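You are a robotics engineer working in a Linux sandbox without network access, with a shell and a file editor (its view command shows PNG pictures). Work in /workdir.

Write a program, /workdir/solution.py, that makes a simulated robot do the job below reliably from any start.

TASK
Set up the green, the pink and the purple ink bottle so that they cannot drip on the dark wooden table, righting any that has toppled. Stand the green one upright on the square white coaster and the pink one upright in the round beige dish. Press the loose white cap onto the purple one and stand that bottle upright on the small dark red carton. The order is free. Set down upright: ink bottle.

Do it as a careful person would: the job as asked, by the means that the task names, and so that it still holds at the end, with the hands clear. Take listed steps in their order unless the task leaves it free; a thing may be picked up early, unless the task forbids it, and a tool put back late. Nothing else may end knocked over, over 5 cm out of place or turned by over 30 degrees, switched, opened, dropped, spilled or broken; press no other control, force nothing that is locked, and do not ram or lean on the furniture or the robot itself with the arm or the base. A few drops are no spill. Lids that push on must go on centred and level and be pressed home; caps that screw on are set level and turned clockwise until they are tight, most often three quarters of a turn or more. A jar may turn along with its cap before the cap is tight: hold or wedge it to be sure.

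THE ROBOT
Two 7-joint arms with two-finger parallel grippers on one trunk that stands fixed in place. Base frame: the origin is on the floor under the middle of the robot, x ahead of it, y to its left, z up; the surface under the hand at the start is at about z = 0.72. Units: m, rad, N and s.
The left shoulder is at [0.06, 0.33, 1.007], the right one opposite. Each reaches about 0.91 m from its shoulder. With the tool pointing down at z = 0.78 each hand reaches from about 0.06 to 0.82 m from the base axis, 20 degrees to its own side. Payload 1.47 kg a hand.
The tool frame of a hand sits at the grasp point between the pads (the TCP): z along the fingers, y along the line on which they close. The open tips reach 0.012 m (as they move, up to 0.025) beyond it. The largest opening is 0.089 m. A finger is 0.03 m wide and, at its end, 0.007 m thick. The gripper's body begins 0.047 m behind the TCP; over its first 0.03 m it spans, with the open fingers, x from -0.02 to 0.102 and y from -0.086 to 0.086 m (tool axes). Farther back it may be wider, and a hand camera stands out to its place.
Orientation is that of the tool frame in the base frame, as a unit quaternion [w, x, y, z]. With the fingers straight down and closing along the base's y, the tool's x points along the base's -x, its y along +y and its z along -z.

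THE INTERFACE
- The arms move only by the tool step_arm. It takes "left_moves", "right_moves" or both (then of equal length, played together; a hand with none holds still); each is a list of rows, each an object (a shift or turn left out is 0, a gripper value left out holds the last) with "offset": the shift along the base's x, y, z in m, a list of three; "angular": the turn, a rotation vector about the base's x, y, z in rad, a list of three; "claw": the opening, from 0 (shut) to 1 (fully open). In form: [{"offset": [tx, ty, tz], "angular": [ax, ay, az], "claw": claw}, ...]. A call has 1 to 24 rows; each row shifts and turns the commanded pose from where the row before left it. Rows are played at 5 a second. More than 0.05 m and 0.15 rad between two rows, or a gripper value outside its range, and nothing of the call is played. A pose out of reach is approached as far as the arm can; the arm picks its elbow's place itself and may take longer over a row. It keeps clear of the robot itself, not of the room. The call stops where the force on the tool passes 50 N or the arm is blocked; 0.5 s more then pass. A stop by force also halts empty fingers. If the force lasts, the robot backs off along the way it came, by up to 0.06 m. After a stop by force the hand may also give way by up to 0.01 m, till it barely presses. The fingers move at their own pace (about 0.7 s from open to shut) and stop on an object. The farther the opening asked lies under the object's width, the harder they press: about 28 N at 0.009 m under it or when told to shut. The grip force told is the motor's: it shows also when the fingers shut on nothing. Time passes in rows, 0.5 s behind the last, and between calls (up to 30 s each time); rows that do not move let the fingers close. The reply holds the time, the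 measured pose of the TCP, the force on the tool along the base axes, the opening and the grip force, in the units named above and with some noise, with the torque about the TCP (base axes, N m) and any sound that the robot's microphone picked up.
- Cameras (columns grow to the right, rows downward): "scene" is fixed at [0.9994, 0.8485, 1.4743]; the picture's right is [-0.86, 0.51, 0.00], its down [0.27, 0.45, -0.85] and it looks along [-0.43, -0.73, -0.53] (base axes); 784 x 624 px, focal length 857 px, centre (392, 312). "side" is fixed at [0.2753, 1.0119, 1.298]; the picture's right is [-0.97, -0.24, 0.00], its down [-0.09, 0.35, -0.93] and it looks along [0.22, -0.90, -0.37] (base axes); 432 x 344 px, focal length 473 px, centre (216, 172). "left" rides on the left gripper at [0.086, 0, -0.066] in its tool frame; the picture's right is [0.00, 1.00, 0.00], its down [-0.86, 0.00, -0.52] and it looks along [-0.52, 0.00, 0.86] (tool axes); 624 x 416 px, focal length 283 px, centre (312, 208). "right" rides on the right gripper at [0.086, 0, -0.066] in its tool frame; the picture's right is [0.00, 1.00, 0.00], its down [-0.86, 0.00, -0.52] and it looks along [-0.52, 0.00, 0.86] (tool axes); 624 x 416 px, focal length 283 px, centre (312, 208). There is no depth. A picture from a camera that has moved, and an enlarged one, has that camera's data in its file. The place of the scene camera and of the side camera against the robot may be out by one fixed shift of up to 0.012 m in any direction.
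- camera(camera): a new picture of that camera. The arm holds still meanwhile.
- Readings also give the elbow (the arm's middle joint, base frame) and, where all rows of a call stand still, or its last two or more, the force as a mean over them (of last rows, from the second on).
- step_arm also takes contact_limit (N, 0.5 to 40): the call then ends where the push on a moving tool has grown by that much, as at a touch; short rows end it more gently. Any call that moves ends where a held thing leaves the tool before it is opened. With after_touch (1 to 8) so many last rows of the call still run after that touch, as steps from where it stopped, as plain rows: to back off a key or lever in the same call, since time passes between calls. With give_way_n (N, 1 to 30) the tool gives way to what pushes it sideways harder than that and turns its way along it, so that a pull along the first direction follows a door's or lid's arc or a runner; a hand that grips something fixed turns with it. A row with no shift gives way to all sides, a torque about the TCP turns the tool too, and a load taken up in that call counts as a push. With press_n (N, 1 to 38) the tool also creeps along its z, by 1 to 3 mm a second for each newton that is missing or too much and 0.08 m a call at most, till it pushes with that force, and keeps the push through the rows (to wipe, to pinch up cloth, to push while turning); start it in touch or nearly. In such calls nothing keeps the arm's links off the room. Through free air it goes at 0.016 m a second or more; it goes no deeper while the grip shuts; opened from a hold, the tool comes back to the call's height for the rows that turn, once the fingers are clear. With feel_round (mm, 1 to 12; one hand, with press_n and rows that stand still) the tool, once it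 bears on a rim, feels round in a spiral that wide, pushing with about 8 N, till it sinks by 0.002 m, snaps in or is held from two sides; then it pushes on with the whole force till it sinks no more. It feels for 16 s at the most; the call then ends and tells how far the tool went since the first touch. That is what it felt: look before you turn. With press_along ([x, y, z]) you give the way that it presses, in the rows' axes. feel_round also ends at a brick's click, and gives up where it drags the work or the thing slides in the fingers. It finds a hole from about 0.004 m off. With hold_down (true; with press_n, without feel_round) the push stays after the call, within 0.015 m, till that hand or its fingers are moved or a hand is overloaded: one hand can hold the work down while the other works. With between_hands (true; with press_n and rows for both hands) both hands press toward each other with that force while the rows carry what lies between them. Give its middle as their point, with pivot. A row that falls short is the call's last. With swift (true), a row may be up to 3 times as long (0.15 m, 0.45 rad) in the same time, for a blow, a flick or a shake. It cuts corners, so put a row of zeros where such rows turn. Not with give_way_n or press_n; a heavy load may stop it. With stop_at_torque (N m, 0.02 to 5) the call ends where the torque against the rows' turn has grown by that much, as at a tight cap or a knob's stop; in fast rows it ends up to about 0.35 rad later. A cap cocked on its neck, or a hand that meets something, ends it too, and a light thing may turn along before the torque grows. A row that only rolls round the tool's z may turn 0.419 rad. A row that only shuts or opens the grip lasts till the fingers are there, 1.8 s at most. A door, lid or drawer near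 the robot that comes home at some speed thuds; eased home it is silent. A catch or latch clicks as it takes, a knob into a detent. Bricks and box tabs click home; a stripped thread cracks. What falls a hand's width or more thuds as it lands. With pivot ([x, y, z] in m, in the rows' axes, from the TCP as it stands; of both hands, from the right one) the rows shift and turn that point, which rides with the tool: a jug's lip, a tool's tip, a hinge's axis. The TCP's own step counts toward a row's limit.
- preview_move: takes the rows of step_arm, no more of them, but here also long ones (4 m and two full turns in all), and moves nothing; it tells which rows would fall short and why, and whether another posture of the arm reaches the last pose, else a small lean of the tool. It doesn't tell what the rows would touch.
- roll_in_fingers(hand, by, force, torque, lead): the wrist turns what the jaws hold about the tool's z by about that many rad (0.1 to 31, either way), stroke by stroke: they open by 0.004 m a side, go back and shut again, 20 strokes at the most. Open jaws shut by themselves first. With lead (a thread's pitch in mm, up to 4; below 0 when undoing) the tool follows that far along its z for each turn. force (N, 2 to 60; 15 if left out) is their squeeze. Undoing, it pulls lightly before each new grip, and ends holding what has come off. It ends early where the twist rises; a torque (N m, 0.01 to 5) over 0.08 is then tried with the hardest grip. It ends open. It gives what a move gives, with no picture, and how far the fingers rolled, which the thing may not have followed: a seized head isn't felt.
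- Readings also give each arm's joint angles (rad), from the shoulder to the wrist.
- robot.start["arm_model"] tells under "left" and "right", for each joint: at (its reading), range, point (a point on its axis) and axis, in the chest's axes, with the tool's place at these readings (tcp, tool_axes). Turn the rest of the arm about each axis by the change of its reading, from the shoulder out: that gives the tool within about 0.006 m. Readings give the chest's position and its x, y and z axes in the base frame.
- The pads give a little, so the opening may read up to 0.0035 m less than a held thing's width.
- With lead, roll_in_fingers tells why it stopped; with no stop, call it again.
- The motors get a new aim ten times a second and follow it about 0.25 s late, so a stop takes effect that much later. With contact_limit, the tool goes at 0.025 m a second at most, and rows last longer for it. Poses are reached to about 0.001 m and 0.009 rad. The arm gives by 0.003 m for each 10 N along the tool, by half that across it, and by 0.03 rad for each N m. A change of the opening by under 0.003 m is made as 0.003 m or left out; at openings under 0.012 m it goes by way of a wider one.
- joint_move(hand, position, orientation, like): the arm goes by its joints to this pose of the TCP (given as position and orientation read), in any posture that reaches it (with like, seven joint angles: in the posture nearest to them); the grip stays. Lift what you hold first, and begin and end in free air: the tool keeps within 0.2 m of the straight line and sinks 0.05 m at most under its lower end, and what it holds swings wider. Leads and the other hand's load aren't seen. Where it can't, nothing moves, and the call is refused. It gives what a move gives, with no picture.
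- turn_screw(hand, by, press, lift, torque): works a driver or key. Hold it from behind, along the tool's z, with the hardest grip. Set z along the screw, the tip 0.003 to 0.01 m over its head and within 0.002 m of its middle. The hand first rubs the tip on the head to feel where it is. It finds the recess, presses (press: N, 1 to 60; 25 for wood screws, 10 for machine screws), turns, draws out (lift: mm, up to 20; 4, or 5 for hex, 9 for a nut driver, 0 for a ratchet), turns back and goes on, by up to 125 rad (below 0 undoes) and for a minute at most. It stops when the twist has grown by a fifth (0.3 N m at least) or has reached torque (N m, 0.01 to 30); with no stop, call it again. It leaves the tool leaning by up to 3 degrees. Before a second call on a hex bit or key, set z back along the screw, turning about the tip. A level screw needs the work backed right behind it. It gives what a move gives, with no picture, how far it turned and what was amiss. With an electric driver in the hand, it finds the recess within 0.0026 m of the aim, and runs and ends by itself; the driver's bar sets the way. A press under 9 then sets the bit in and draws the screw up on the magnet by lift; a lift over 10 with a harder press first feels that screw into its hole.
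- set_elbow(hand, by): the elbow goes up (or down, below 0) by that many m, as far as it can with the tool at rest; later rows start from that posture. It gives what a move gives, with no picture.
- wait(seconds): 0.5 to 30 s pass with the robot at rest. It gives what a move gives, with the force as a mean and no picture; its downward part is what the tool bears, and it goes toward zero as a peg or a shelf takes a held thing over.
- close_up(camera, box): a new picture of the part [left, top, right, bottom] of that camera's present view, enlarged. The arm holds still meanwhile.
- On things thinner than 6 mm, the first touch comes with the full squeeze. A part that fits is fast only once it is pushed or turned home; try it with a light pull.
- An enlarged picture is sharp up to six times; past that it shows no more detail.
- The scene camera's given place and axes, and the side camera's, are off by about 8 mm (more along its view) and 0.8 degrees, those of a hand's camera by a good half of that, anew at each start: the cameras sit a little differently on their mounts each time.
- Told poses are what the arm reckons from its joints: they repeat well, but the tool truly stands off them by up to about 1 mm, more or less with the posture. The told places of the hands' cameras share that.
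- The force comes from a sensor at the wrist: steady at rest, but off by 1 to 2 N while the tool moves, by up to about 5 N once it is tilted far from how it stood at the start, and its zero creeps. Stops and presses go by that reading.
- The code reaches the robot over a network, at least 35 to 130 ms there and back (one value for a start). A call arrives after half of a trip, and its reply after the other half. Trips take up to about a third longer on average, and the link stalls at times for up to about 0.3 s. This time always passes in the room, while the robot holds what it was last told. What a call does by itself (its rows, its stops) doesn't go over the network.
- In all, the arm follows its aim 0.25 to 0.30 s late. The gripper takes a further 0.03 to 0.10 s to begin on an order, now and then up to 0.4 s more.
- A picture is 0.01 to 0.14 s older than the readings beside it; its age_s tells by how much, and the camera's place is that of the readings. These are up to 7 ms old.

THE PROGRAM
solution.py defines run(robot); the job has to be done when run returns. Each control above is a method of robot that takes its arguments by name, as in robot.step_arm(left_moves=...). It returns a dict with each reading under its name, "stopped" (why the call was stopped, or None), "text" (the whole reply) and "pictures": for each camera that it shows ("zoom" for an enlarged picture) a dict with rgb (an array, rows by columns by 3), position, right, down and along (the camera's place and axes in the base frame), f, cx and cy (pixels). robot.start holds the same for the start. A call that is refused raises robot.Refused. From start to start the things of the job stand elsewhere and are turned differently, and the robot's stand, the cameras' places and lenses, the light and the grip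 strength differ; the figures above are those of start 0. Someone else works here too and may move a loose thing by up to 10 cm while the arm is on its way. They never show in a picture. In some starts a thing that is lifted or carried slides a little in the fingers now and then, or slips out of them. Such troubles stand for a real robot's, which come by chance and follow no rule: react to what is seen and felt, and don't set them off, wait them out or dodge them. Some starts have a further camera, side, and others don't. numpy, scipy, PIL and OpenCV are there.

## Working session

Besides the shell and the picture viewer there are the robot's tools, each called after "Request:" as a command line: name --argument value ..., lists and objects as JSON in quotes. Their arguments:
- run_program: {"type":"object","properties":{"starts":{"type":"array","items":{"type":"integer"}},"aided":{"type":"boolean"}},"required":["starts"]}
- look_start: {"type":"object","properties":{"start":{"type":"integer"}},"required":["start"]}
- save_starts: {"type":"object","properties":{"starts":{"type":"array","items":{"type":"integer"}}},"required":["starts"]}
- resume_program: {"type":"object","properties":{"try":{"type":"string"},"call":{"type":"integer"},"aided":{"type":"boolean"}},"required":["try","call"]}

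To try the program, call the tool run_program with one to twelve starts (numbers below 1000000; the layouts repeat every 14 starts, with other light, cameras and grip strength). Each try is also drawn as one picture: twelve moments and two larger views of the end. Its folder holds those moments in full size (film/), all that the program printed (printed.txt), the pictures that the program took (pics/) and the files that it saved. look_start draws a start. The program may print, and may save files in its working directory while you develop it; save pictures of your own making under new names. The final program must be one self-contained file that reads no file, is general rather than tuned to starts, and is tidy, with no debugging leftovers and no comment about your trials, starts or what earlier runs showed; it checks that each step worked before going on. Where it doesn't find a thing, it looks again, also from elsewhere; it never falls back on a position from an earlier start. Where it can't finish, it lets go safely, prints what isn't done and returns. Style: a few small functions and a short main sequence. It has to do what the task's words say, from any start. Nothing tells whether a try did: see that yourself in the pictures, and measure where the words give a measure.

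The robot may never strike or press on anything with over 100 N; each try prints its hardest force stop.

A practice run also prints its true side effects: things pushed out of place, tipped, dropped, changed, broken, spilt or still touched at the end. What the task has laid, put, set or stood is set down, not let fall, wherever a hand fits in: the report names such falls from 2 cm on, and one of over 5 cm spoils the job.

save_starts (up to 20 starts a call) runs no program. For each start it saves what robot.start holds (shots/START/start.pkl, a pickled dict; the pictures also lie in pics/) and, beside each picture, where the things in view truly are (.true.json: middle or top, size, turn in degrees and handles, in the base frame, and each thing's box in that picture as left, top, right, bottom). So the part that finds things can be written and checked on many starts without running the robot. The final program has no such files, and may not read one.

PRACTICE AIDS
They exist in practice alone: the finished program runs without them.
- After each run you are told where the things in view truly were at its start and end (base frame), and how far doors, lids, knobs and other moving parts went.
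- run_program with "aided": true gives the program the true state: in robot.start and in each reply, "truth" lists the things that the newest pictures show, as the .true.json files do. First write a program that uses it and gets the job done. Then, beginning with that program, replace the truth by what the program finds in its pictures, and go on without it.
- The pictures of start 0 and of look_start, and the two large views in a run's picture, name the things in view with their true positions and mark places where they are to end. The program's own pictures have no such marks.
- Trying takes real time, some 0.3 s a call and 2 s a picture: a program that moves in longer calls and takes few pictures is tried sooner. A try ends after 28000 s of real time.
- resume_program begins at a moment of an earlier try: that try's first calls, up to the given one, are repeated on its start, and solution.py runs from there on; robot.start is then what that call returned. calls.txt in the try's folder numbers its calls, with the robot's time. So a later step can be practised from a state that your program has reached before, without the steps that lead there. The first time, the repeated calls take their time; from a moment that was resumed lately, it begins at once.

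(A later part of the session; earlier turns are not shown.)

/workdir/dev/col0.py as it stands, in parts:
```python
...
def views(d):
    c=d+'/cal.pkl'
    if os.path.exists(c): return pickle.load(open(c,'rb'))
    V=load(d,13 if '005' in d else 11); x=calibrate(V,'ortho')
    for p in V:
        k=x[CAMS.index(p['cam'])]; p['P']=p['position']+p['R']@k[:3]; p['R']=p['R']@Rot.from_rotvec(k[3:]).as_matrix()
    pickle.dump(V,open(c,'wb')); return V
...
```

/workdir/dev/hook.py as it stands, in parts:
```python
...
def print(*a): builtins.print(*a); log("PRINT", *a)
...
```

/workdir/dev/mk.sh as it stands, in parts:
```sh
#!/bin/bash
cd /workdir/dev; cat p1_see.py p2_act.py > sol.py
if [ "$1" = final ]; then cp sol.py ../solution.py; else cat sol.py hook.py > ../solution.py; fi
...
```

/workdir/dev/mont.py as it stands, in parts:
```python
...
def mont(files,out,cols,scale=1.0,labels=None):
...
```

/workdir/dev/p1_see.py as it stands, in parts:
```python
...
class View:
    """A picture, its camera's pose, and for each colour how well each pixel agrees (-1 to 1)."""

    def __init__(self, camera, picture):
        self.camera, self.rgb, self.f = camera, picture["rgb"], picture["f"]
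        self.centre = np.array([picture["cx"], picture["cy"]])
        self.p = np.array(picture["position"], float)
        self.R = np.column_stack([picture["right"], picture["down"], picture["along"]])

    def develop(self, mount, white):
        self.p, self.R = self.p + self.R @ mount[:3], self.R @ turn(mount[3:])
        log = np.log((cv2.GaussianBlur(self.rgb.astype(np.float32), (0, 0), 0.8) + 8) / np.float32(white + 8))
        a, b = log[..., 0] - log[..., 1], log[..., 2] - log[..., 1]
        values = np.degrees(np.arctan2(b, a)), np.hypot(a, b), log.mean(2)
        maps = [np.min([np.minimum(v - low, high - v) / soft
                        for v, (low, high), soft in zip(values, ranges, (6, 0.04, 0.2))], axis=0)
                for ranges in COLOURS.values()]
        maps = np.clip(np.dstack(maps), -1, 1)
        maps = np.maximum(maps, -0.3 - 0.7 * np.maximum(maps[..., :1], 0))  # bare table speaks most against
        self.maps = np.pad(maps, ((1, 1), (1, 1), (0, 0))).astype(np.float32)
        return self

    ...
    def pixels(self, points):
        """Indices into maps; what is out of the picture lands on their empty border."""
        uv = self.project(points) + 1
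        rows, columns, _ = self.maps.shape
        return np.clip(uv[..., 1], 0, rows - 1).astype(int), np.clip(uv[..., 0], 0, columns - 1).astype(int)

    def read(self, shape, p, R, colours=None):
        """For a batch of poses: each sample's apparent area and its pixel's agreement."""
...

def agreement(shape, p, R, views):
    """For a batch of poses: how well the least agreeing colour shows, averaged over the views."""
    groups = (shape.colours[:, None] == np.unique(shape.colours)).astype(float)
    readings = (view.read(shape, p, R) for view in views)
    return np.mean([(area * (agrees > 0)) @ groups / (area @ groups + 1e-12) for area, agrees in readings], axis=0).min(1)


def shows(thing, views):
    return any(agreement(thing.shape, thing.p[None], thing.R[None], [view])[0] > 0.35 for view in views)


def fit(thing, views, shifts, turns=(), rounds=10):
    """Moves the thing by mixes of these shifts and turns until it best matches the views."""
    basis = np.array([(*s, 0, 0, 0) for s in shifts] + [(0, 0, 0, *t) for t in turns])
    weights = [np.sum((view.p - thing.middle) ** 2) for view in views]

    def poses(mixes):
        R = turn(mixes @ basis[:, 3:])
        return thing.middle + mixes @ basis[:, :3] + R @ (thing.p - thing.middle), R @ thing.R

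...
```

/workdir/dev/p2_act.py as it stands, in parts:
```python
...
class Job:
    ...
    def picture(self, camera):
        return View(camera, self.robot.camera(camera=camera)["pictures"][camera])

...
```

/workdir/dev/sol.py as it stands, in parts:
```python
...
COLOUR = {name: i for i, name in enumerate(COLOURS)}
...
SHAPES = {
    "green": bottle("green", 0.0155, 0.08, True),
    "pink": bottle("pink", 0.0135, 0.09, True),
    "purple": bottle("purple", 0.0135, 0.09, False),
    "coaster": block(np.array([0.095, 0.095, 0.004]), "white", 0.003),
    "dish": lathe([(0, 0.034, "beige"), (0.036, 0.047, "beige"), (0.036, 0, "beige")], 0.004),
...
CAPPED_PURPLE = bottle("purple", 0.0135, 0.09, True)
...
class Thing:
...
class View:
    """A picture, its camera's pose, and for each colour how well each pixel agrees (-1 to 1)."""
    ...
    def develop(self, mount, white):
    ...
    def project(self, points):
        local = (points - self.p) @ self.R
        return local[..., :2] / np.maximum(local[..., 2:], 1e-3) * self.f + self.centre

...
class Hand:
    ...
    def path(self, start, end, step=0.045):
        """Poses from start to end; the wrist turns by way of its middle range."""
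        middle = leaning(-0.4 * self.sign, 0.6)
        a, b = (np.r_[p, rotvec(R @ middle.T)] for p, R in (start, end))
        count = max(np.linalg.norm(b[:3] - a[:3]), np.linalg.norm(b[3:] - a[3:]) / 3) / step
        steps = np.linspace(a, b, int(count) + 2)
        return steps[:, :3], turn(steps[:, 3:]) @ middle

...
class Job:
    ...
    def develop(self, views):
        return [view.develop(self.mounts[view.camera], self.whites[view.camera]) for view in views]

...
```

```bash
cd /workdir && grep -v preview runs/007_start32/log.txt | grep -v "^ *[0-9.]*     " | cut -c1-200 | sed -n 62,190p | grep -v "step_ r [78] " 
```

```text
 106.0 load pink p[0.5302, 0.0398, 0.8989] a[-0.0, -0.9, 0.43] err [0.1, -0.8, 0.5] tilt 64/64 
 106.0 PLAN none
 106.0 PRINT Looking again: the other hand cannot get at the pink
 106.0 BACK_OFF
 106.0   #197 step_ r 6 [0.646, -0.279, 0.9979] F [0.9, -0.3, -0.3] w 0.0198 q [-1.2, 1.2, 1.6, 1.7, -0.4, 1.1, -1.2]  
 112.0   #199 step_ r 6 [0.4389, -0.2799, 1.0299] F [0.0, -0.1, -0.5] w 0.0198 q [-2.4, 1.0, 2.3, 2.9, -0.5, 0.4, -0.3]  
 114.1 SURVEY table 0.7191 undone ['pink', 'green', 'purple', 'cap']
 114.1 HAND_OVER
 114.1   #202 step_ l 1 [0.5157, 0.0244, 0.9229] F [2.0, 1.4, -2.8] w 0.0282 q [-1.8, -0.2, 2.3, 2.6, -0.2, -0.6, -0.6]  
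 115.5 load pink p[0.5301, 0.0402, 0.8992] a[0.01, -0.9, 0.43] err [0.4, -1.3, 0.7] tilt 64/64 
 115.5 PLAN none
 115.5 PRINT Looking again: the other hand cannot get at the pink
 115.5 BACK_OFF
 125.3 SURVEY table 0.7191 undone ['pink', 'green', 'purple', 'cap']
 125.3 HAND_OVER
 125.3   #235 step_ l 1 [0.5153, 0.0241, 0.9224] F [2.1, 1.4, -2.7] w 0.0282 q [-1.8, -0.2, 2.3, 2.6, -0.3, -0.6, -0.5]  
 126.7 load pink p[0.5298, 0.0398, 0.8987] a[-0.0, -0.9, 0.43] err [-0.2, -0.7, 0.1] tilt 64/65 
 126.7 PLAN none
 126.7 PRINT Looking again: the other hand cannot get at the pink
 126.7 BACK_OFF
 126.7   #263 step_ r 6 [0.6444, -0.292, 0.9993] F [0.4, -0.5, -0.5] w 0.0198 q [-1.3, 1.2, 1.6, 1.7, -0.4, 1.0, -1.2]  
 133.7   #265 step_ r 6 [0.439, -0.2801, 1.0292] F [-0.2, -0.5, -0.6] w 0.0198 q [-2.4, 1.0, 2.3, 2.9, -0.5, 0.4, -0.3] thud, thud stopped in row 6 (left hand): the held thing left the tool; the comma
 136.0 PRINT Looking again: the right hand was stopped: stopped in row 6 (left hand): the held thing left the tool; the commanded pose is now the measured one
 136.0 BACK_OFF
 136.0 PRINT While backing off: the pink left the fingers
 136.0   #266 step_ l 3 [0.5113, 0.0267, 0.9517] F [2.3, 1.3, -2.3] w 0.0189 q [-1.7, -0.1, 2.3, 2.6, -0.2, -0.5, -0.7]  stopped in row 1 (left hand): the held thing left the tool; the comman
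 136.8 PRINT Looking again: the left hand was stopped: stopped in row 1 (left hand): the held thing left the tool; the commanded pose is now the measured one
 136.8 BACK_OFF
 136.8   #267 step_ l 1 [0.5113, 0.0267, 0.9515] F [2.1, 1.3, -2.2] w 0.0486 q [-1.7, -0.1, 2.3, 2.6, -0.2, -0.5, -0.7]  
 138.1   #268 step_ l 2 [0.466, 0.0561, 0.9878] F [2.0, 1.3, -2.2] w 0.0486 q [-1.7, 0.3, 2.5, 2.7, 0.6, -0.5, -1.5]  
 139.1   #269 step_ l 1 [0.4591, 0.0605, 1.0294] F [1.7, 1.2, -2.2] w 0.0486 q [-2.1, 0.3, 2.9, 2.6, 1.2, -0.3, -1.9]  
 140.2   #270 joint l 0 [0.4403, 0.2795, 1.0292] F [1.8, 1.2, -1.7] w 0.0486 q [0.4, -0.9, -0.4, 2.9, 0.4, 0.4, -0.9]  
 144.8   #271 step_ l 5 [0.4916, 0.0741, 1.0284] F [1.3, 0.3, -1.2] w 0.0195 q [-0.2, -0.4, 0.8, 2.3, 0.1, 0.5, 0.4]  
 147.2   #273 step_ l 6 [0.7367, 0.0622, 0.9883] F [0.7, 0.1, -0.7] w 0.0195 q [-0.0, 0.8, 0.7, 1.2, -0.8, 1.1, 0.7]  
 149.4   #275 step_ l 12 [0.6502, 0.2636, 1.0001] F [0.8, 2.4, -0.3] w 0.0195 q [-1.1, 1.3, 1.6, 1.6, -0.4, 1.2, -1.2]  
 153.3   #277 step_ l 7 [0.4397, 0.2791, 1.0281] F [1.8, 1.4, -1.9] w 0.0195 q [-2.4, 1.1, 2.3, 2.8, -0.6, 0.4, -0.2]  
 155.6   #279 step_ r 5 [0.4924, -0.0736, 1.0289] F [-0.2, -0.1, -0.7] w 0.0198 q [-2.2, 0.3, 2.8, 2.3, -0.6, 0.6, 0.9]  
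 157.6   #281 step_ r 6 [0.7359, -0.0608, 0.9895] F [0.1, 0.0, -0.5] w 0.0198 q [-2.4, -0.7, 2.6, 1.2, 0.2, 0.9, 0.2]  
 160.3   #283 step_ r 12 [0.6492, -0.265, 0.9988] F [0.8, -0.7, -0.4] w 0.0198 q [-2.8, -0.6, 2.4, 1.5, 1.2, 1.7, -2.1]  
 166.4 loose cap cap p[0.5318, 0.0786, 0.7191] a[0.0, 0.0, 1.0] err [1.8, -1.4, -0.9] tilt 0/0 merit 0.81
 166.4 cap on top cap p[0.4474, -0.1248, 0.8091] a[0.0, 0.0, 1.0] err [-177.6, 25.2, -4.9] tilt 0/0 off [9.1, 2.6, 0.0] views 9 merit 0.03
 166.4 SURVEY table 0.7191 undone ['pink', 'green', 'purple', 'cap']
 166.4 PLAN pink left cost 3.4 a70 h36 hd-95/-66 gap5/30
 166.4 PLAN green left cost 0.2 a35 h65 hd-15/-45 gap30/20
 166.4 TAKE
 166.4   #290 step_ l 6 [0.5783, 0.1576, 0.8771] F [1.0, 0.6, -1.4] w 0.0528 q [-1.0, 0.5, 1.2, 2.3, -1.5, 0.4, 1.2]  
 182.4 refit green p[0.6216, 0.1462, 0.749] a[0.0, 0.0, 1.0] err [1.6, -0.8, -1.0] tilt 0/0
 182.4   #297 step_ l 1 [0.5871, 0.1566, 0.865] F [1.3, 0.5, -1.3] w 0.0528 q [-0.9, 0.6, 1.2, 2.2, -1.6, 0.4, 1.2]  
 185.1   #298 step_ l 2 [0.6179, 0.1471, 0.8191] F [1.2, 0.4, -1.3] w 0.0528 q [-0.7, 0.7, 1.0, 2.1, -1.8, 0.4, 1.3]  
 188.0   #299 step_ l 2 [0.6177, 0.1473, 0.8201] F [1.4, 0.4, -1.4] w 0.0528 q [-0.7, 0.7, 1.0, 2.1, -1.7, 0.4, 1.3]  
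 189.0   #303 step_ l 1 [0.6177, 0.1473, 0.8201] F [1.3, 0.2, -1.3] w 0.032 q [-0.7, 0.7, 1.0, 2.1, -1.7, 0.4, 1.3]  
 190.7 SET_DOWN
 190.7   #305 step_ l 2 [0.6178, 0.1472, 0.8791] F [1.3, 0.2, -1.5] w 0.0227 q [-0.8, 0.6, 1.2, 2.1, -1.5, 0.5, 1.1]  stopped in row 2 (left hand): the held thing left the tool; the comman
 192.1 PRINT Looking again: the green left the fingers
 192.1 BACK_OFF
 192.1   #306 step_ l 1 [0.6178, 0.1471, 0.8789] F [1.2, 0.5, -1.4] w 0.0528 q [-0.8, 0.6, 1.2, 2.1, -1.5, 0.5, 1.1]  
 193.4   #307 step_ l 2 [0.5815, 0.157, 0.9318] F [1.2, 0.3, -1.5] w 0.0528 q [-1.2, 0.5, 1.5, 2.3, -1.2, 0.4, 1.0]  
 194.4   #308 step_ l 3 [0.563, 0.1631, 1.0295] F [1.4, 0.5, -1.3] w 0.0528 q [-1.5, 0.6, 2.0, 2.2, -1.0, 0.7, 0.8]  
 195.6   #309 joint l 0 [0.4396, 0.28, 1.0291] F [1.7, 1.2, -1.8] w 0.0528 q [0.4, -0.9, -0.4, 2.9, 0.4, 0.4, -0.9]  
 199.8   #310 step_ l 6 [0.5105, 0.0566, 1.0292] F [1.5, 0.1, -1.5] w 0.0195 q [-0.5, -0.4, 1.1, 2.3, -0.0, 0.5, 0.6]  
 201.7   #312 step_ l 5 [0.7088, 0.0943, 0.9892] F [0.7, -0.2, -0.3] w 0.0195 q [-0.3, 0.7, 1.0, 1.4, -0.8, 1.0, 0.5]  
 203.6   #314 step_ l 10 [0.6744, 0.2657, 0.9984] F [0.6, 2.2, -0.6] w 0.0195 q [-1.1, 1.3, 1.6, 1.5, -0.6, 1.2, -1.1]  
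 207.2   #316 step_ l 7 [0.4399, 0.2813, 1.0305] F [1.6, 1.2, -1.9] w 0.0195 q [-2.3, 1.1, 2.2, 2.8, -0.8, 0.5, -0.1]  
 210.1   #318 step_ r 6 [0.5098, -0.0565, 1.0292] F [0.3, -0.4, -0.7] w 0.0198 q [-2.3, 0.2, 3.0, 2.2, -0.6, 0.6, 1.0]  
 212.1   #320 step_ r 5 [0.7092, -0.0951, 0.9903] F [-0.1, 0.0, -0.3] w 0.0198 q [-2.4, -0.5, 2.6, 1.4, 0.3, 0.9, -0.1]  
 214.7   #322 step_ r 10 [0.6731, -0.2658, 0.9981] F [0.1, -0.6, -0.1] w 0.0198 q [-2.8, -0.6, 2.4, 1.5, 1.2, 1.6, -2.0]  
 220.3 loose cap cap p[0.5319, 0.0784, 0.7191] a[0.0, 0.0, 1.0] err [1.9, -1.6, -0.9] tilt 0/0 merit 0.72
 220.3 cap on top cap p[0.4298, -0.1368, 0.8091] a[0.0, 0.0, 1.0] err [-195.2, 13.2, -4.9] tilt 0/0 off [-8.4, -9.3, 0.0] views 9 merit 0.10
 220.3 SURVEY table 0.7191 undone ['pink', 'green', 'purple', 'cap']
 220.3 PLAN pink left cost 3.4 a70 h36 hd-95/-66 gap5/30
 220.3 PLAN green left cost 0.3 a50 h65 hd-29/-45 gap19/22
 220.3 TAKE
 220.3   #329 step_ l 6 [0.5705, 0.1801, 0.8635] F [1.7, 1.1, -2.1] w 0.0528 q [-0.7, 0.4, 0.9, 2.6, -0.1, -0.5, -0.4]  
 237.2 refit green p[0.6222, 0.1513, 0.7495] a[0.0, 0.0, 1.0] err [0.2, -0.7, -0.5] tilt 0/0
 237.2   #336 step_ l 1 [0.5816, 0.1747, 0.8551] F [2.1, 1.3, -2.0] w 0.0528 q [-0.6, 0.5, 0.9, 2.5, -0.1, -0.5, -0.5]  
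 239.8   #337 step_ l 2 [0.6171, 0.154, 0.8187] F [1.8, 1.1, -2.1] w 0.0528 q [-0.4, 0.6, 0.7, 2.4, 0.0, -0.6, -0.6]  
 242.6   #341 step_ l 1 [0.6171, 0.154, 0.8188] F [1.9, 1.1, -2.0] w 0.0317 q [-0.4, 0.6, 0.7, 2.4, 0.0, -0.6, -0.6]  
 245.1 SET_DOWN
 245.1   #343 step_ l 3 [0.6172, 0.1542, 0.8923] F [1.6, 1.2, -2.9] w 0.0317 q [-0.6, 0.4, 0.9, 2.4, 0.0, -0.4, -0.4]  
 246.7   #344 step_ l 6 [0.6556, -0.0121, 0.8923] F [1.9, 1.4, -2.4] w 0.0317 q [-0.1, 0.6, 0.7, 2.0, 0.0, -0.2, -0.5]  
 248.5   #345 step_ l 3 [0.6546, -0.0123, 0.817] F [1.5, 1.4, -2.4] w 0.0317 q [-0.0, 0.8, 0.6, 2.0, -0.0, -0.3, -0.6]  
 249.9 refit coaster p[0.6595, -0.0179, 0.7191] a[0.0, 0.0, 1.0] err [1.5, -1.9, -0.9] tilt 0/0
 249.9 load green p[0.6586, -0.0165, 0.7477] a[0.0, 0.0, 1.0] err [0.6, -1.4, -0.3] tilt 0/0 
 249.9   #352 step_ l 1 [0.6556, -0.0137, 0.8008] F [1.4, 1.4, -2.4] w 0.0317 q [-0.0, 0.9, 0.6, 1.9, -0.0, -0.4, -0.6]  
 252.3   #353 step_ l 16 [0.6554, -0.014, 0.7927] F [1.7, 1.5, -1.3] w 0.0317 q [-0.0, 0.9, 0.6, 1.9, -0.0, -0.4, -0.6]  stopped in row 9 (left hand): the force on the tool changed by as much
 254.8   #357 step_ l 1 [0.6554, -0.014, 0.7927] F [1.6, 1.4, -1.7] w 0.0538 q [-0.0, 0.9, 0.6, 1.9, -0.0, -0.4, -0.6]  
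 256.4   #358 step_ l 2 [0.62, 0.0216, 0.8346] F [1.6, 1.3, -1.7] w 0.0538 q [-0.2, 0.7, 0.7, 2.2, -0.1, -0.4, -0.5]  
 257.6 refit green p[0.6593, -0.0184, 0.7231] a[0.0, 0.0, 1.0] err [0.3, -1.4, -0.9] tilt 0/0
 257.6   #365 step_ l 5 [0.586, 0.0407, 1.0285] F [2.1, 1.9, -1.6] w 0.0538 q [-1.0, 0.3, 1.5, 2.3, -0.1, 0.1, -0.3]  
 260.2   #366 joint l 0 [0.4398, 0.2798, 1.0292] F [1.7, 1.2, -2.1] w 0.0538 q [0.4, -0.9, -0.4, 2.9, 0.4, 0.4, -0.9]  
 263.3 PLAN pink left cost 3.4 a70 h36 hd-95/-66 gap5/30
 263.3 PLAN cap left cost 1.8 a12 h19 hd0/-45 gap4/30
 263.3 TAKE
 263.3   #369 step_ l 7 [0.5125, 0.0786, 0.8172] F [0.3, 0.2, -0.4] w 0.0237 q [-0.0, 0.3, 0.5, 2.2, -0.5, 0.5, 0.9]  
 267.9 refit cap p[0.5312, 0.079, 0.7191] a[0.0, 0.0, 1.0] err [1.2, -1.0, -0.9] tilt 0/0
 267.9   #376 step_ l 1 [0.5152, 0.0788, 0.8031] F [0.4, 0.0, -0.7] w 0.0237 q [0.0, 0.4, 0.5, 2.2, -0.6, 0.5, 1.0]  
 269.7   #377 step_ l 2 [0.5259, 0.0797, 0.7484] F [0.5, 0.1, -0.4] w 0.0237 q [0.1, 0.5, 0.4, 2.1, -0.7, 0.4, 1.1]  
 272.5   #378 step_ l 2 [0.5266, 0.0789, 0.7483] F [0.3, 0.0, -0.3] w 0.0237 q [0.1, 0.5, 0.4, 2.1, -0.7, 0.4, 1.1]  
 273.6   #382 step_ l 1 [0.5267, 0.079, 0.7483] F [0.4, 0.2, -0.5] w 0.0147 q [0.1, 0.5, 0.4, 2.1, -0.7, 0.4, 1.1]  
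 275.8 SET_DOWN
 275.8   #384 step_ l 3 [0.5266, 0.0784, 0.8227] F [0.5, 0.0, -0.5] w 0.0147 q [-0.0, 0.4, 0.5, 2.1, -0.5, 0.6, 0.9]  
 277.5   #385 step_ l 9 [0.467, -0.0522, 0.8486] F [0.2, 0.1, -0.4] w 0.0067 q [0.1, 0.4, 0.7, 2.0, -0.5, 0.6, 0.6] thud stopped in row 6 (left hand): the held thing left the tool; the comman
 279.5 PRINT Looking again: the cap left the fingers
 279.5 BACK_OFF
 279.5   #386 step_ l 1 [0.4672, -0.0519, 0.8485] F [0.2, 0.1, -0.5] w 0.0227 q [0.1, 0.4, 0.7, 2.0, -0.5, 0.6, 0.6]  
 280.6   #387 step_ l 2 [0.4541, -0.0454, 0.9122] F [0.7, 0.4, -0.2] w 0.0227 q [0.0, 0.2, 0.8, 2.1, -0.3, 0.7, 0.5]  
 281.6   #388 step_ l 3 [0.4376, -0.0294, 1.0288] F [0.2, 0.5, -0.3] w 0.0227 q [-0.0, -0.0, 0.8, 1.9, -0.0, 1.0, 0.3]  
 282.9   #389 joint l 0 [0.44, 0.28, 1.0287] F [1.7, 1.3, -1.9] w 0.0227 q [0.4, -0.9, -0.4, 2.9, 0.4, 0.4, -0.9]  
 285.1   #390 step_ l 6 [0.4999, 0.0605, 1.0297] F [1.1, 0.2, -1.8] w 0.0198 q [-0.4, -0.4, 1.0, 2.3, 0.0, 0.6, 0.6]  
 287.0   #392 step_ l 5 [0.7137, 0.0761, 0.9889] F [0.9, -0.2, -0.5] w 0.0198 q [-0.2, 0.8, 1.0, 1.3, -0.9, 1.1, 0.8]  
 289.0   #394 step_ l 11 [0.6508, 0.2885, 0.9995] F [0.9, 2.2, -1.1] w 0.0198 q [-1.2, 1.4, 1.7, 1.7, -0.6, 1.1, -1.0]  
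 292.1   #396 step_ l 6 [0.4407, 0.2788, 1.0282] F [1.8, 1.5, -1.9] w 0.0198 q [-2.3, 1.2, 2.2, 2.8, -0.8, 0.5, -0.0]  
 294.3   #398 step_ r 6 [0.4996, -0.0597, 1.0291] F [-1.0, 0.3, -0.4] w 0.0198 q [-2.4, 0.2, 3.0, 2.3, -0.6, 0.7, 1.0]  
 296.3   #400 step_ r 5 [0.7133, -0.0776, 0.9898] F [-0.2, -0.3, -0.9] w 0.0198 q [-2.4, -0.6, 2.6, 1.4, 0.2, 0.9, 0.2]  
 298.9   #402 step_ r 11 [0.6535, -0.2884, 0.998] F [0.4, -0.5, -0.4] w 0.0198 q [-2.8, -0.5, 2.3, 1.6, 1.3, 1.5, -2.1]  
 302.6   #404 step_ r 6 [0.4389, -0.28, 1.0294] F [0.0, -0.3, -0.7] w 0.0198 q [-2.8, 0.9, 2.8, 2.9, 0.5, 0.4, -1.0]  
 304.7 loose cap cap p[0.8591, -0.0135, 0.7345] a[0.15, -0.95, -0.26] err [201.7, -7.0, -83.3] tilt 104/0 merit 0.33
 304.7 cap on top cap p[0.4489, -0.1272, 0.8091] a[0.0, 0.0, 1.0] err [-6.1, -132.2, 93.1] tilt 0/90 off [10.1, 0.1, 0.0] views 9 merit -0.01
 304.7 SURVEY table 0.7191 undone ['pink', 'green', 'purple', 'cap']
 304.7 PLAN pink left cost 1.8 a100 h28 hd-94/-66 gap19/30
 304.7 TAKE
 304.7   #408 step_ l 10 [0.5576, 0.078, 0.8197] F [0.1, 0.3, 0.0] w 0.0486 q [-0.6, 0.9, 1.2, 1.9, -0.9, 0.9, -0.7]  
 318.9 refit pink p[0.5659, 0.0902, 0.7338] a[-0.08, -1.0, 0.0] err [1.1, -1.7, -0.2] tilt 89/90
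 318.9   #415 step_ l 1 [0.5584, 0.0755, 0.8071] F [0.1, 0.4, -0.2] w 0.0486 q [-0.6, 0.9, 1.2, 2.0, -0.9, 0.8, -0.6]  
 320.7   #416 step_ l 2 [0.5624, 0.066, 0.7515] F [0.1, 0.4, 0.0] w 0.0486 q [-0.5, 1.0, 1.0, 1.9, -1.0, 0.7, -0.6]  
```

```bash
cd /workdir/dev && cat t1.py | head -40; cat t5.py; cat mont.py; ls ../runs/007_start32/pics | sed -n '/^39[0-9]/p;/^40[0-9]/p' | grep png | tr '\n' ' '; ls ../runs/007_start32 | tail -8
```

```text
import sys,time,pickle,glob,os; sys.path.insert(0,'/workdir/dev')
from p1_see import *
import col0,cal0
def getviews(d):
    raw=cal0.load(d,13 if '005' in d else 11); V=[View(p['cam'],p) for p in raw]; c=d+'/cal2.pkl'
    if not os.path.exists(c): pickle.dump(calibrate(V,.72),open(c,'wb'))
    mounts,table=pickle.load(open(c,'rb'))
    W={k:np.median([white_of(v.rgb) for v in V if v.camera==k],0) for k in mounts}
    return [v.develop(mounts[v.camera],W[v.camera]) for v in V[2:]],table
if __name__=='__main__':
  for d in [col0.RUNS[int(i)] for i in sys.argv[1:]] or col0.RUNS:
    t0=time.time(); V,table=getviews(d); T=col0.true(d); cells=grid(table); vol=sum(v.maps[v.pixels(cells)]>0 for v in V)/len(V); t1=time.time(); known=[]; o='%s %.4f'%(d[-7:],table)
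    for n,s in SHAPES.items():
        t=find(n,s,V,vol,cells,table,known); known.append(t); tr=T[n]
        if n in col0.SH: e=(t.middle-(tr[0]+tr[1]*s.height/2))*1e3; ang=np.degrees(np.arccos(min(1,t.axis@tr[1])))
        else: e=(t.p-tr[0])*1e3; ang=(np.degrees(np.arctan2(t.R[1,0],t.R[0,0])-tr[1])+45)%90-45 if n!='dish' else 0
        o+='|%s %.1f %.1f %.1f %d° %.2f'%(n[:3],*e,ang,merit(t,V))
    print(o,'t %.0f %.0f'%(t1-t0,time.time()-t1),flush=True)
import sys; sys.path.insert(0,'/workdir/dev')
import t1,col0,time,pickle,os,sol
from sol import *
class Fake:
    class Refused(Exception): pass
    def __init__(s):
        s.start={}
        for h,g in SIGN.items():
            s.start[h+'_position']=[.44,.28*g,1.03]; s.start[h+'_orientation']=np.roll(Rotation.from_matrix(leaning(-g*.61,.87)).as_quat(),1); s.start[h+'_gripper_width']=.02
    def preview_move(s,**k): return {}
def desc(pl):
    if pl is None: return 'none'
    g=pl.grip; al=np.degrees(np.arctan2(g.axis[0],-g.axis[2])); h=-(g.p-Z*.007)@g.axis
    hd=lambda R: np.degrees(np.arctan2(R[0,1],-R[1,1]))
    return '%s %.1f a%d h%d hd%d/%d gap%d/%d'%(pl.hand.name[0],pl.cost,round(al),round(h*1e3),hd(pl.taking[2]),hd(pl.setting[2]),pl.taking[3]*1e3,pl.setting[3]*1e3)
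for d in [col0.RUNS[int(i)] for i in sys.argv[1:]] or col0.RUNS:
    j=Job(Fake()); c=d+'/world.pkl'
    if not os.path.exists(c):
        V,table=t1.getviews(d); cells=grid(table); vol=sum(v.maps[v.pixels(cells)]>0 for v in V)/len(V); T={}
        for n,s in SHAPES.items(): T[n]=find(n,s,V,vol,cells,table,list(T.values()))
        pickle.dump((table,{n:(t.p,t.R) for n,t in T.items()},carve(V,cells,T.values())),open(c,'wb'))
    j.table,T,(j.clutter,j.free_spot)=pickle.load(open(c,'rb')); j.things={n:Thing(n,SHAPES[n],*t) for n,t in T.items()}; t0=time.time(); o=d[-7:]
    for n,s in (('pink','dish'),('green','coaster'),('cap','purple'),('purple','carton')):
        if n=='purple': j.things[n].shape=CAPPED_PURPLE
        o+=' | '+n[:3]+' '+desc(j.best_plan(j.things[n],s,list(j.hands.values())))
    j.things['purple'].shape=SHAPES['purple']; w=j.pressing_way()
    print(o,'| press %.1f'%w[0][0],len(j.clutter),j.free_spot[:2].round(2),'t%.0f'%(time.time()-t0),flush=True)
import sys,cv2,numpy as np
def mont(files,out,cols,scale=1.0,labels=None):
    ims=[cv2.imread(f) if isinstance(f,str) else f for f in files]
    ims=[cv2.resize(i,None,fx=scale,fy=scale,interpolation=cv2.INTER_AREA if scale<1 else cv2.INTER_CUBIC) for i in ims]
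    h=max(i.shape[0] for i in ims);w=max(i.shape[1] for i in ims)
    rows=(len(ims)+cols-1)//cols
    M=np.zeros((rows*h,cols*w,3),np.uint8)
    for k,i in enumerate(ims):
        i=i.copy()
        if labels: cv2.putText(i,str(labels[k]),(5,18),0,0.6,(0,255,255),2)
        M[k//cols*h:k//cols*h+i.shape[0],k%cols*w:k%cols*w+i.shape[1]]=i
    cv2.imwrite(out,M)
if __name__=='__main__':
    mont(sys.argv[4:],sys.argv[1],int(sys.argv[2]),float(sys.argv[3]))
391_left.png 392_right.png 393_scene.png 394_zoom.png 395_zoom.png 396_zoom.png 400_left.png 401_right.png 402_scene.png d414_look.pkl
d430_look.pkl
film
film.png
log.txt
pics
printed.txt
solution.py
```

```bash
cd /workdir/dev && cat > dd.py <<'E'
import sys,pickle; sys.path.insert(0,'/workdir/dev')
from sol import *
import sol
from mont import mont
def load(f,n=None):
    D=pickle.load(open(f,'rb')); L=D['last'][-n:] if n else D['last']
    V=[View(c,p).develop(D['mounts'][c],D['whites'][c]) for _,c,p in L]
    return D,V
def things(D): return {n:Thing(n,CAPPED_PURPLE if n=='purple' and D['capped'] else SHAPES[n],*t) for n,t in D['things'].items()}
def crop(v,pt,rad,size=200,ts=(),cls=None):
    c=v.project(np.array(pt)); h=rad*v.f/np.linalg.norm(pt-v.p); s=size/2/h
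    M=np.array([[s,0,size/2-s*(c[0]-.5)],[0,s,size/2-s*(c[1]-.5)]])
    src=v.rgb[...,::-1] if cls is None else cv2.cvtColor(np.uint8((v.maps[1:-1,1:-1,COLOUR[cls]]+1)*127),cv2.COLOR_GRAY2BGR)
    im=cv2.warpAffine(np.ascontiguousarray(src),M,(size,size),flags=cv2.INTER_CUBIC)
    for t in ts:
        uv=(v.project(t.points)-c)*s+size/2
        cv2.polylines(im,[np.int32(cv2.convexHull(np.float32(uv)))],True,(0,255,0),1)
    return im
E
python - <<'E'
from dd import *
D,V=load('/workdir/runs/007_start32/d406_survey.pkl',9)
pt=np.array([.455,.005,.727])
mont([crop(v,pt,.06) for v in V]+[crop(v,pt,.06,cls='white') for v in V],'/tmp/a.png',9)
E
```

```text
(no output)
```

View /tmp/a.png

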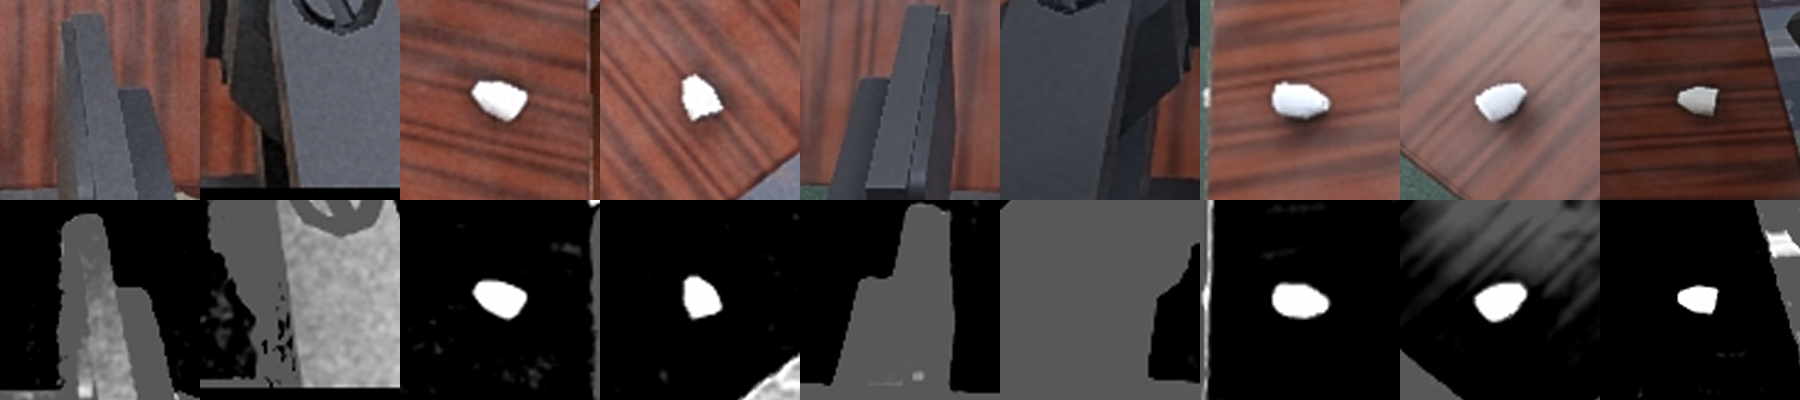

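```bash
cd /workdir/dev && cp p1_see.py p1_see.v1 && cp p2_act.py p2_act.v1 && python - <<'E'
import re
s=open('p1_see.py').read()
def rep(a,b):
    global s
    assert s.count(a)==1,(s.count(a),a)
    s=s.replace(a,b)
rep('''    def __init__(self, camera, picture):
        self.camera, self.rgb, self.f = camera, picture["rgb"], picture["f"]
''','''    def __init__(self, camera, picture, fingers=()):
        self.camera, self.rgb, self.f, self.fingers = camera, picture["rgb"], picture["f"], fingers
''')
rep('''        self.maps = np.pad(maps, ((1, 1), (1, 1), (0, 0))).astype(np.float32)
''','''        free = np.ones(a.shape, np.uint8)
        for box in self.fingers:
            cv2.fillConvexPoly(free, cv2.convexHull(np.int32(self.project(box))), 0)
        self.maps = np.pad(maps * free[..., None], ((1, 1), (1, 1), (0, 0))).astype(np.float32)
''')
rep('''    """A picture, its camera's pose, and for each colour how well each pixel agrees (-1 to 1)."""''',
    '''    """A picture, its camera's pose, and how well each pixel agrees with each colour (0: hidden)."""''')
rep('''def agreement(shape, p, R, views):
    """For a batch of poses: how well the least agreeing colour shows, averaged over the views."""
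    groups = (shape.colours[:, None] == np.unique(shape.colours)).astype(float)
    readings = (view.read(shape, p, R) for view in views)
    return np.mean([(area * (agrees > 0)) @ groups / (area @ groups + 1e-12) for area, agrees in readings], axis=0).min(1)
''','''def agreement(shape, p, R, views):
    """For a batch of poses: the share of the least agreeing colour that shows where it is in view."""
    groups = (shape.colours[:, None] == np.unique(shape.colours)).astype(float)
    shown = seen = 0
    for view in views:
        area, agrees = view.read(shape, p, R)
        shown += (area * (agrees > 0)) @ groups / (area @ groups + 1e-12)
        seen += (area * (agrees != 0)) @ groups / (area @ groups + 1e-12)
    return (shown / np.maximum(seen, len(views) / 2)).min(1)


def colour_volume(views, cells):
    """For each cell and colour: the share of the views that show this colour there."""
    shown = seen = 0
    for view in views:
        agrees = view.maps[view.pixels(cells)]
        shown, seen = shown + np.uint8(agrees > 0), seen + np.uint8(agrees[..., :1] != 0)
    return shown / np.maximum(seen, np.float32(len(views) / 2))
''')
open('p1_see.py','w').write(s)
E
python - <<'E'
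import sys; sys.path.insert(0,'/workdir/dev')
import pickle,glob,numpy as np
from scipy.spatial.transform import Rotation
for f in sorted(glob.glob('/workdir/shots/*/start.pkl'))[:6]:
    S=pickle.load(open(f,'rb')); 
    for h in ('left','right'):
        w,x,y,z=S[h+'_orientation']; R=Rotation.from_quat([x,y,z,w]).as_matrix(); P=S['pictures'][h]
        print(f[15:17],h,((np.array(P['position'])-S[h+'_position'])@R).round(4),(np.array(P['along'])@R).round(3),round(P['f']),end=' | ')
    print()
E
cat /workdir/dev/cal0.py | head -20
```

```text
0/ left [ 0.0866  0.0004 -0.0673] [-0.518 -0.001  0.856] 283 | 0/ right [ 0.0864  0.0003 -0.0668] [-0.517 -0.001  0.856] 283 | 
1/ left [ 0.0864 -0.0004 -0.0672] [-0.516 -0.     0.856] 283 | 1/ right [ 0.0868 -0.0001 -0.0665] [-0.517 -0.002  0.856] 283 | 
11 left [ 0.0866  0.0003 -0.0671] [-0.518 -0.001  0.856] 283 | 11 right [ 0.0863 -0.0002 -0.0665] [-0.518  0.001  0.856] 283 | 
12 left [ 0.0862  0.0001 -0.0669] [-0.518  0.     0.856] 283 | 12 right [ 0.0864 -0.0002 -0.0665] [-0.516 -0.     0.856] 283 | 
13 left [ 0.0864 -0.0005 -0.0677] [-0.516 -0.001  0.857] 283 | 13 right [ 0.0864 -0.0003 -0.0668] [-0.517 -0.     0.856] 283 | 
14 left [ 0.0861  0.0005 -0.0671] [-0.516 -0.002  0.856] 283 | 14 right [ 0.0855 -0.0002 -0.0655] [-0.516 -0.002  0.856] 283 | 
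import sys,glob,pickle,json,time,itertools; sys.path.insert(0,'/workdir/dev')
import numpy as np, cv2
from scipy.optimize import least_squares
from scipy.spatial.transform import Rotation as Rot
def load(d,n=13):
    out=[]
    for f in sorted(glob.glob(d+'/v*.pkl'))[:n]:
        p=pickle.load(open(f,'rb')); p['cam']=f.split('_')[-1][:-4]; p['R']=np.stack([p['right'],p['down'],p['along']],1); out.append(p)
    return out
def feats(p,mode):
    g=cv2.cvtColor(p['rgb'],cv2.COLOR_RGB2GRAY)
    if mode=='ortho':
        res=.001; O=np.array([.35,-.45,.735]); K=np.array([[p['f'],0,p['cx']],[0,p['f'],p['cy']],[0,0,1]])
        H=K@p['R'].T@np.column_stack([[0,res,0],[res,0,0],O-p['position']])
        g=cv2.warpPerspective(g,H,(900,750),flags=cv2.WARP_INVERSE_MAP|cv2.INTER_CUBIC)
    k,d=cv2.SIFT_create(contrastThreshold=.012,enable_precise_upscale=True).detectAndCompute(g,None)
    uv=np.array([q.pt for q in k])
    if mode=='ortho': uv=cv2.perspectiveTransform(uv[None],H)[0]
    r=np.c_[(uv-[p['cx'],p['cy']]+OFF)/p['f'],np.ones(len(uv))]
    return r/np.linalg.norm(r,axis=1,keepdims=True),d
```

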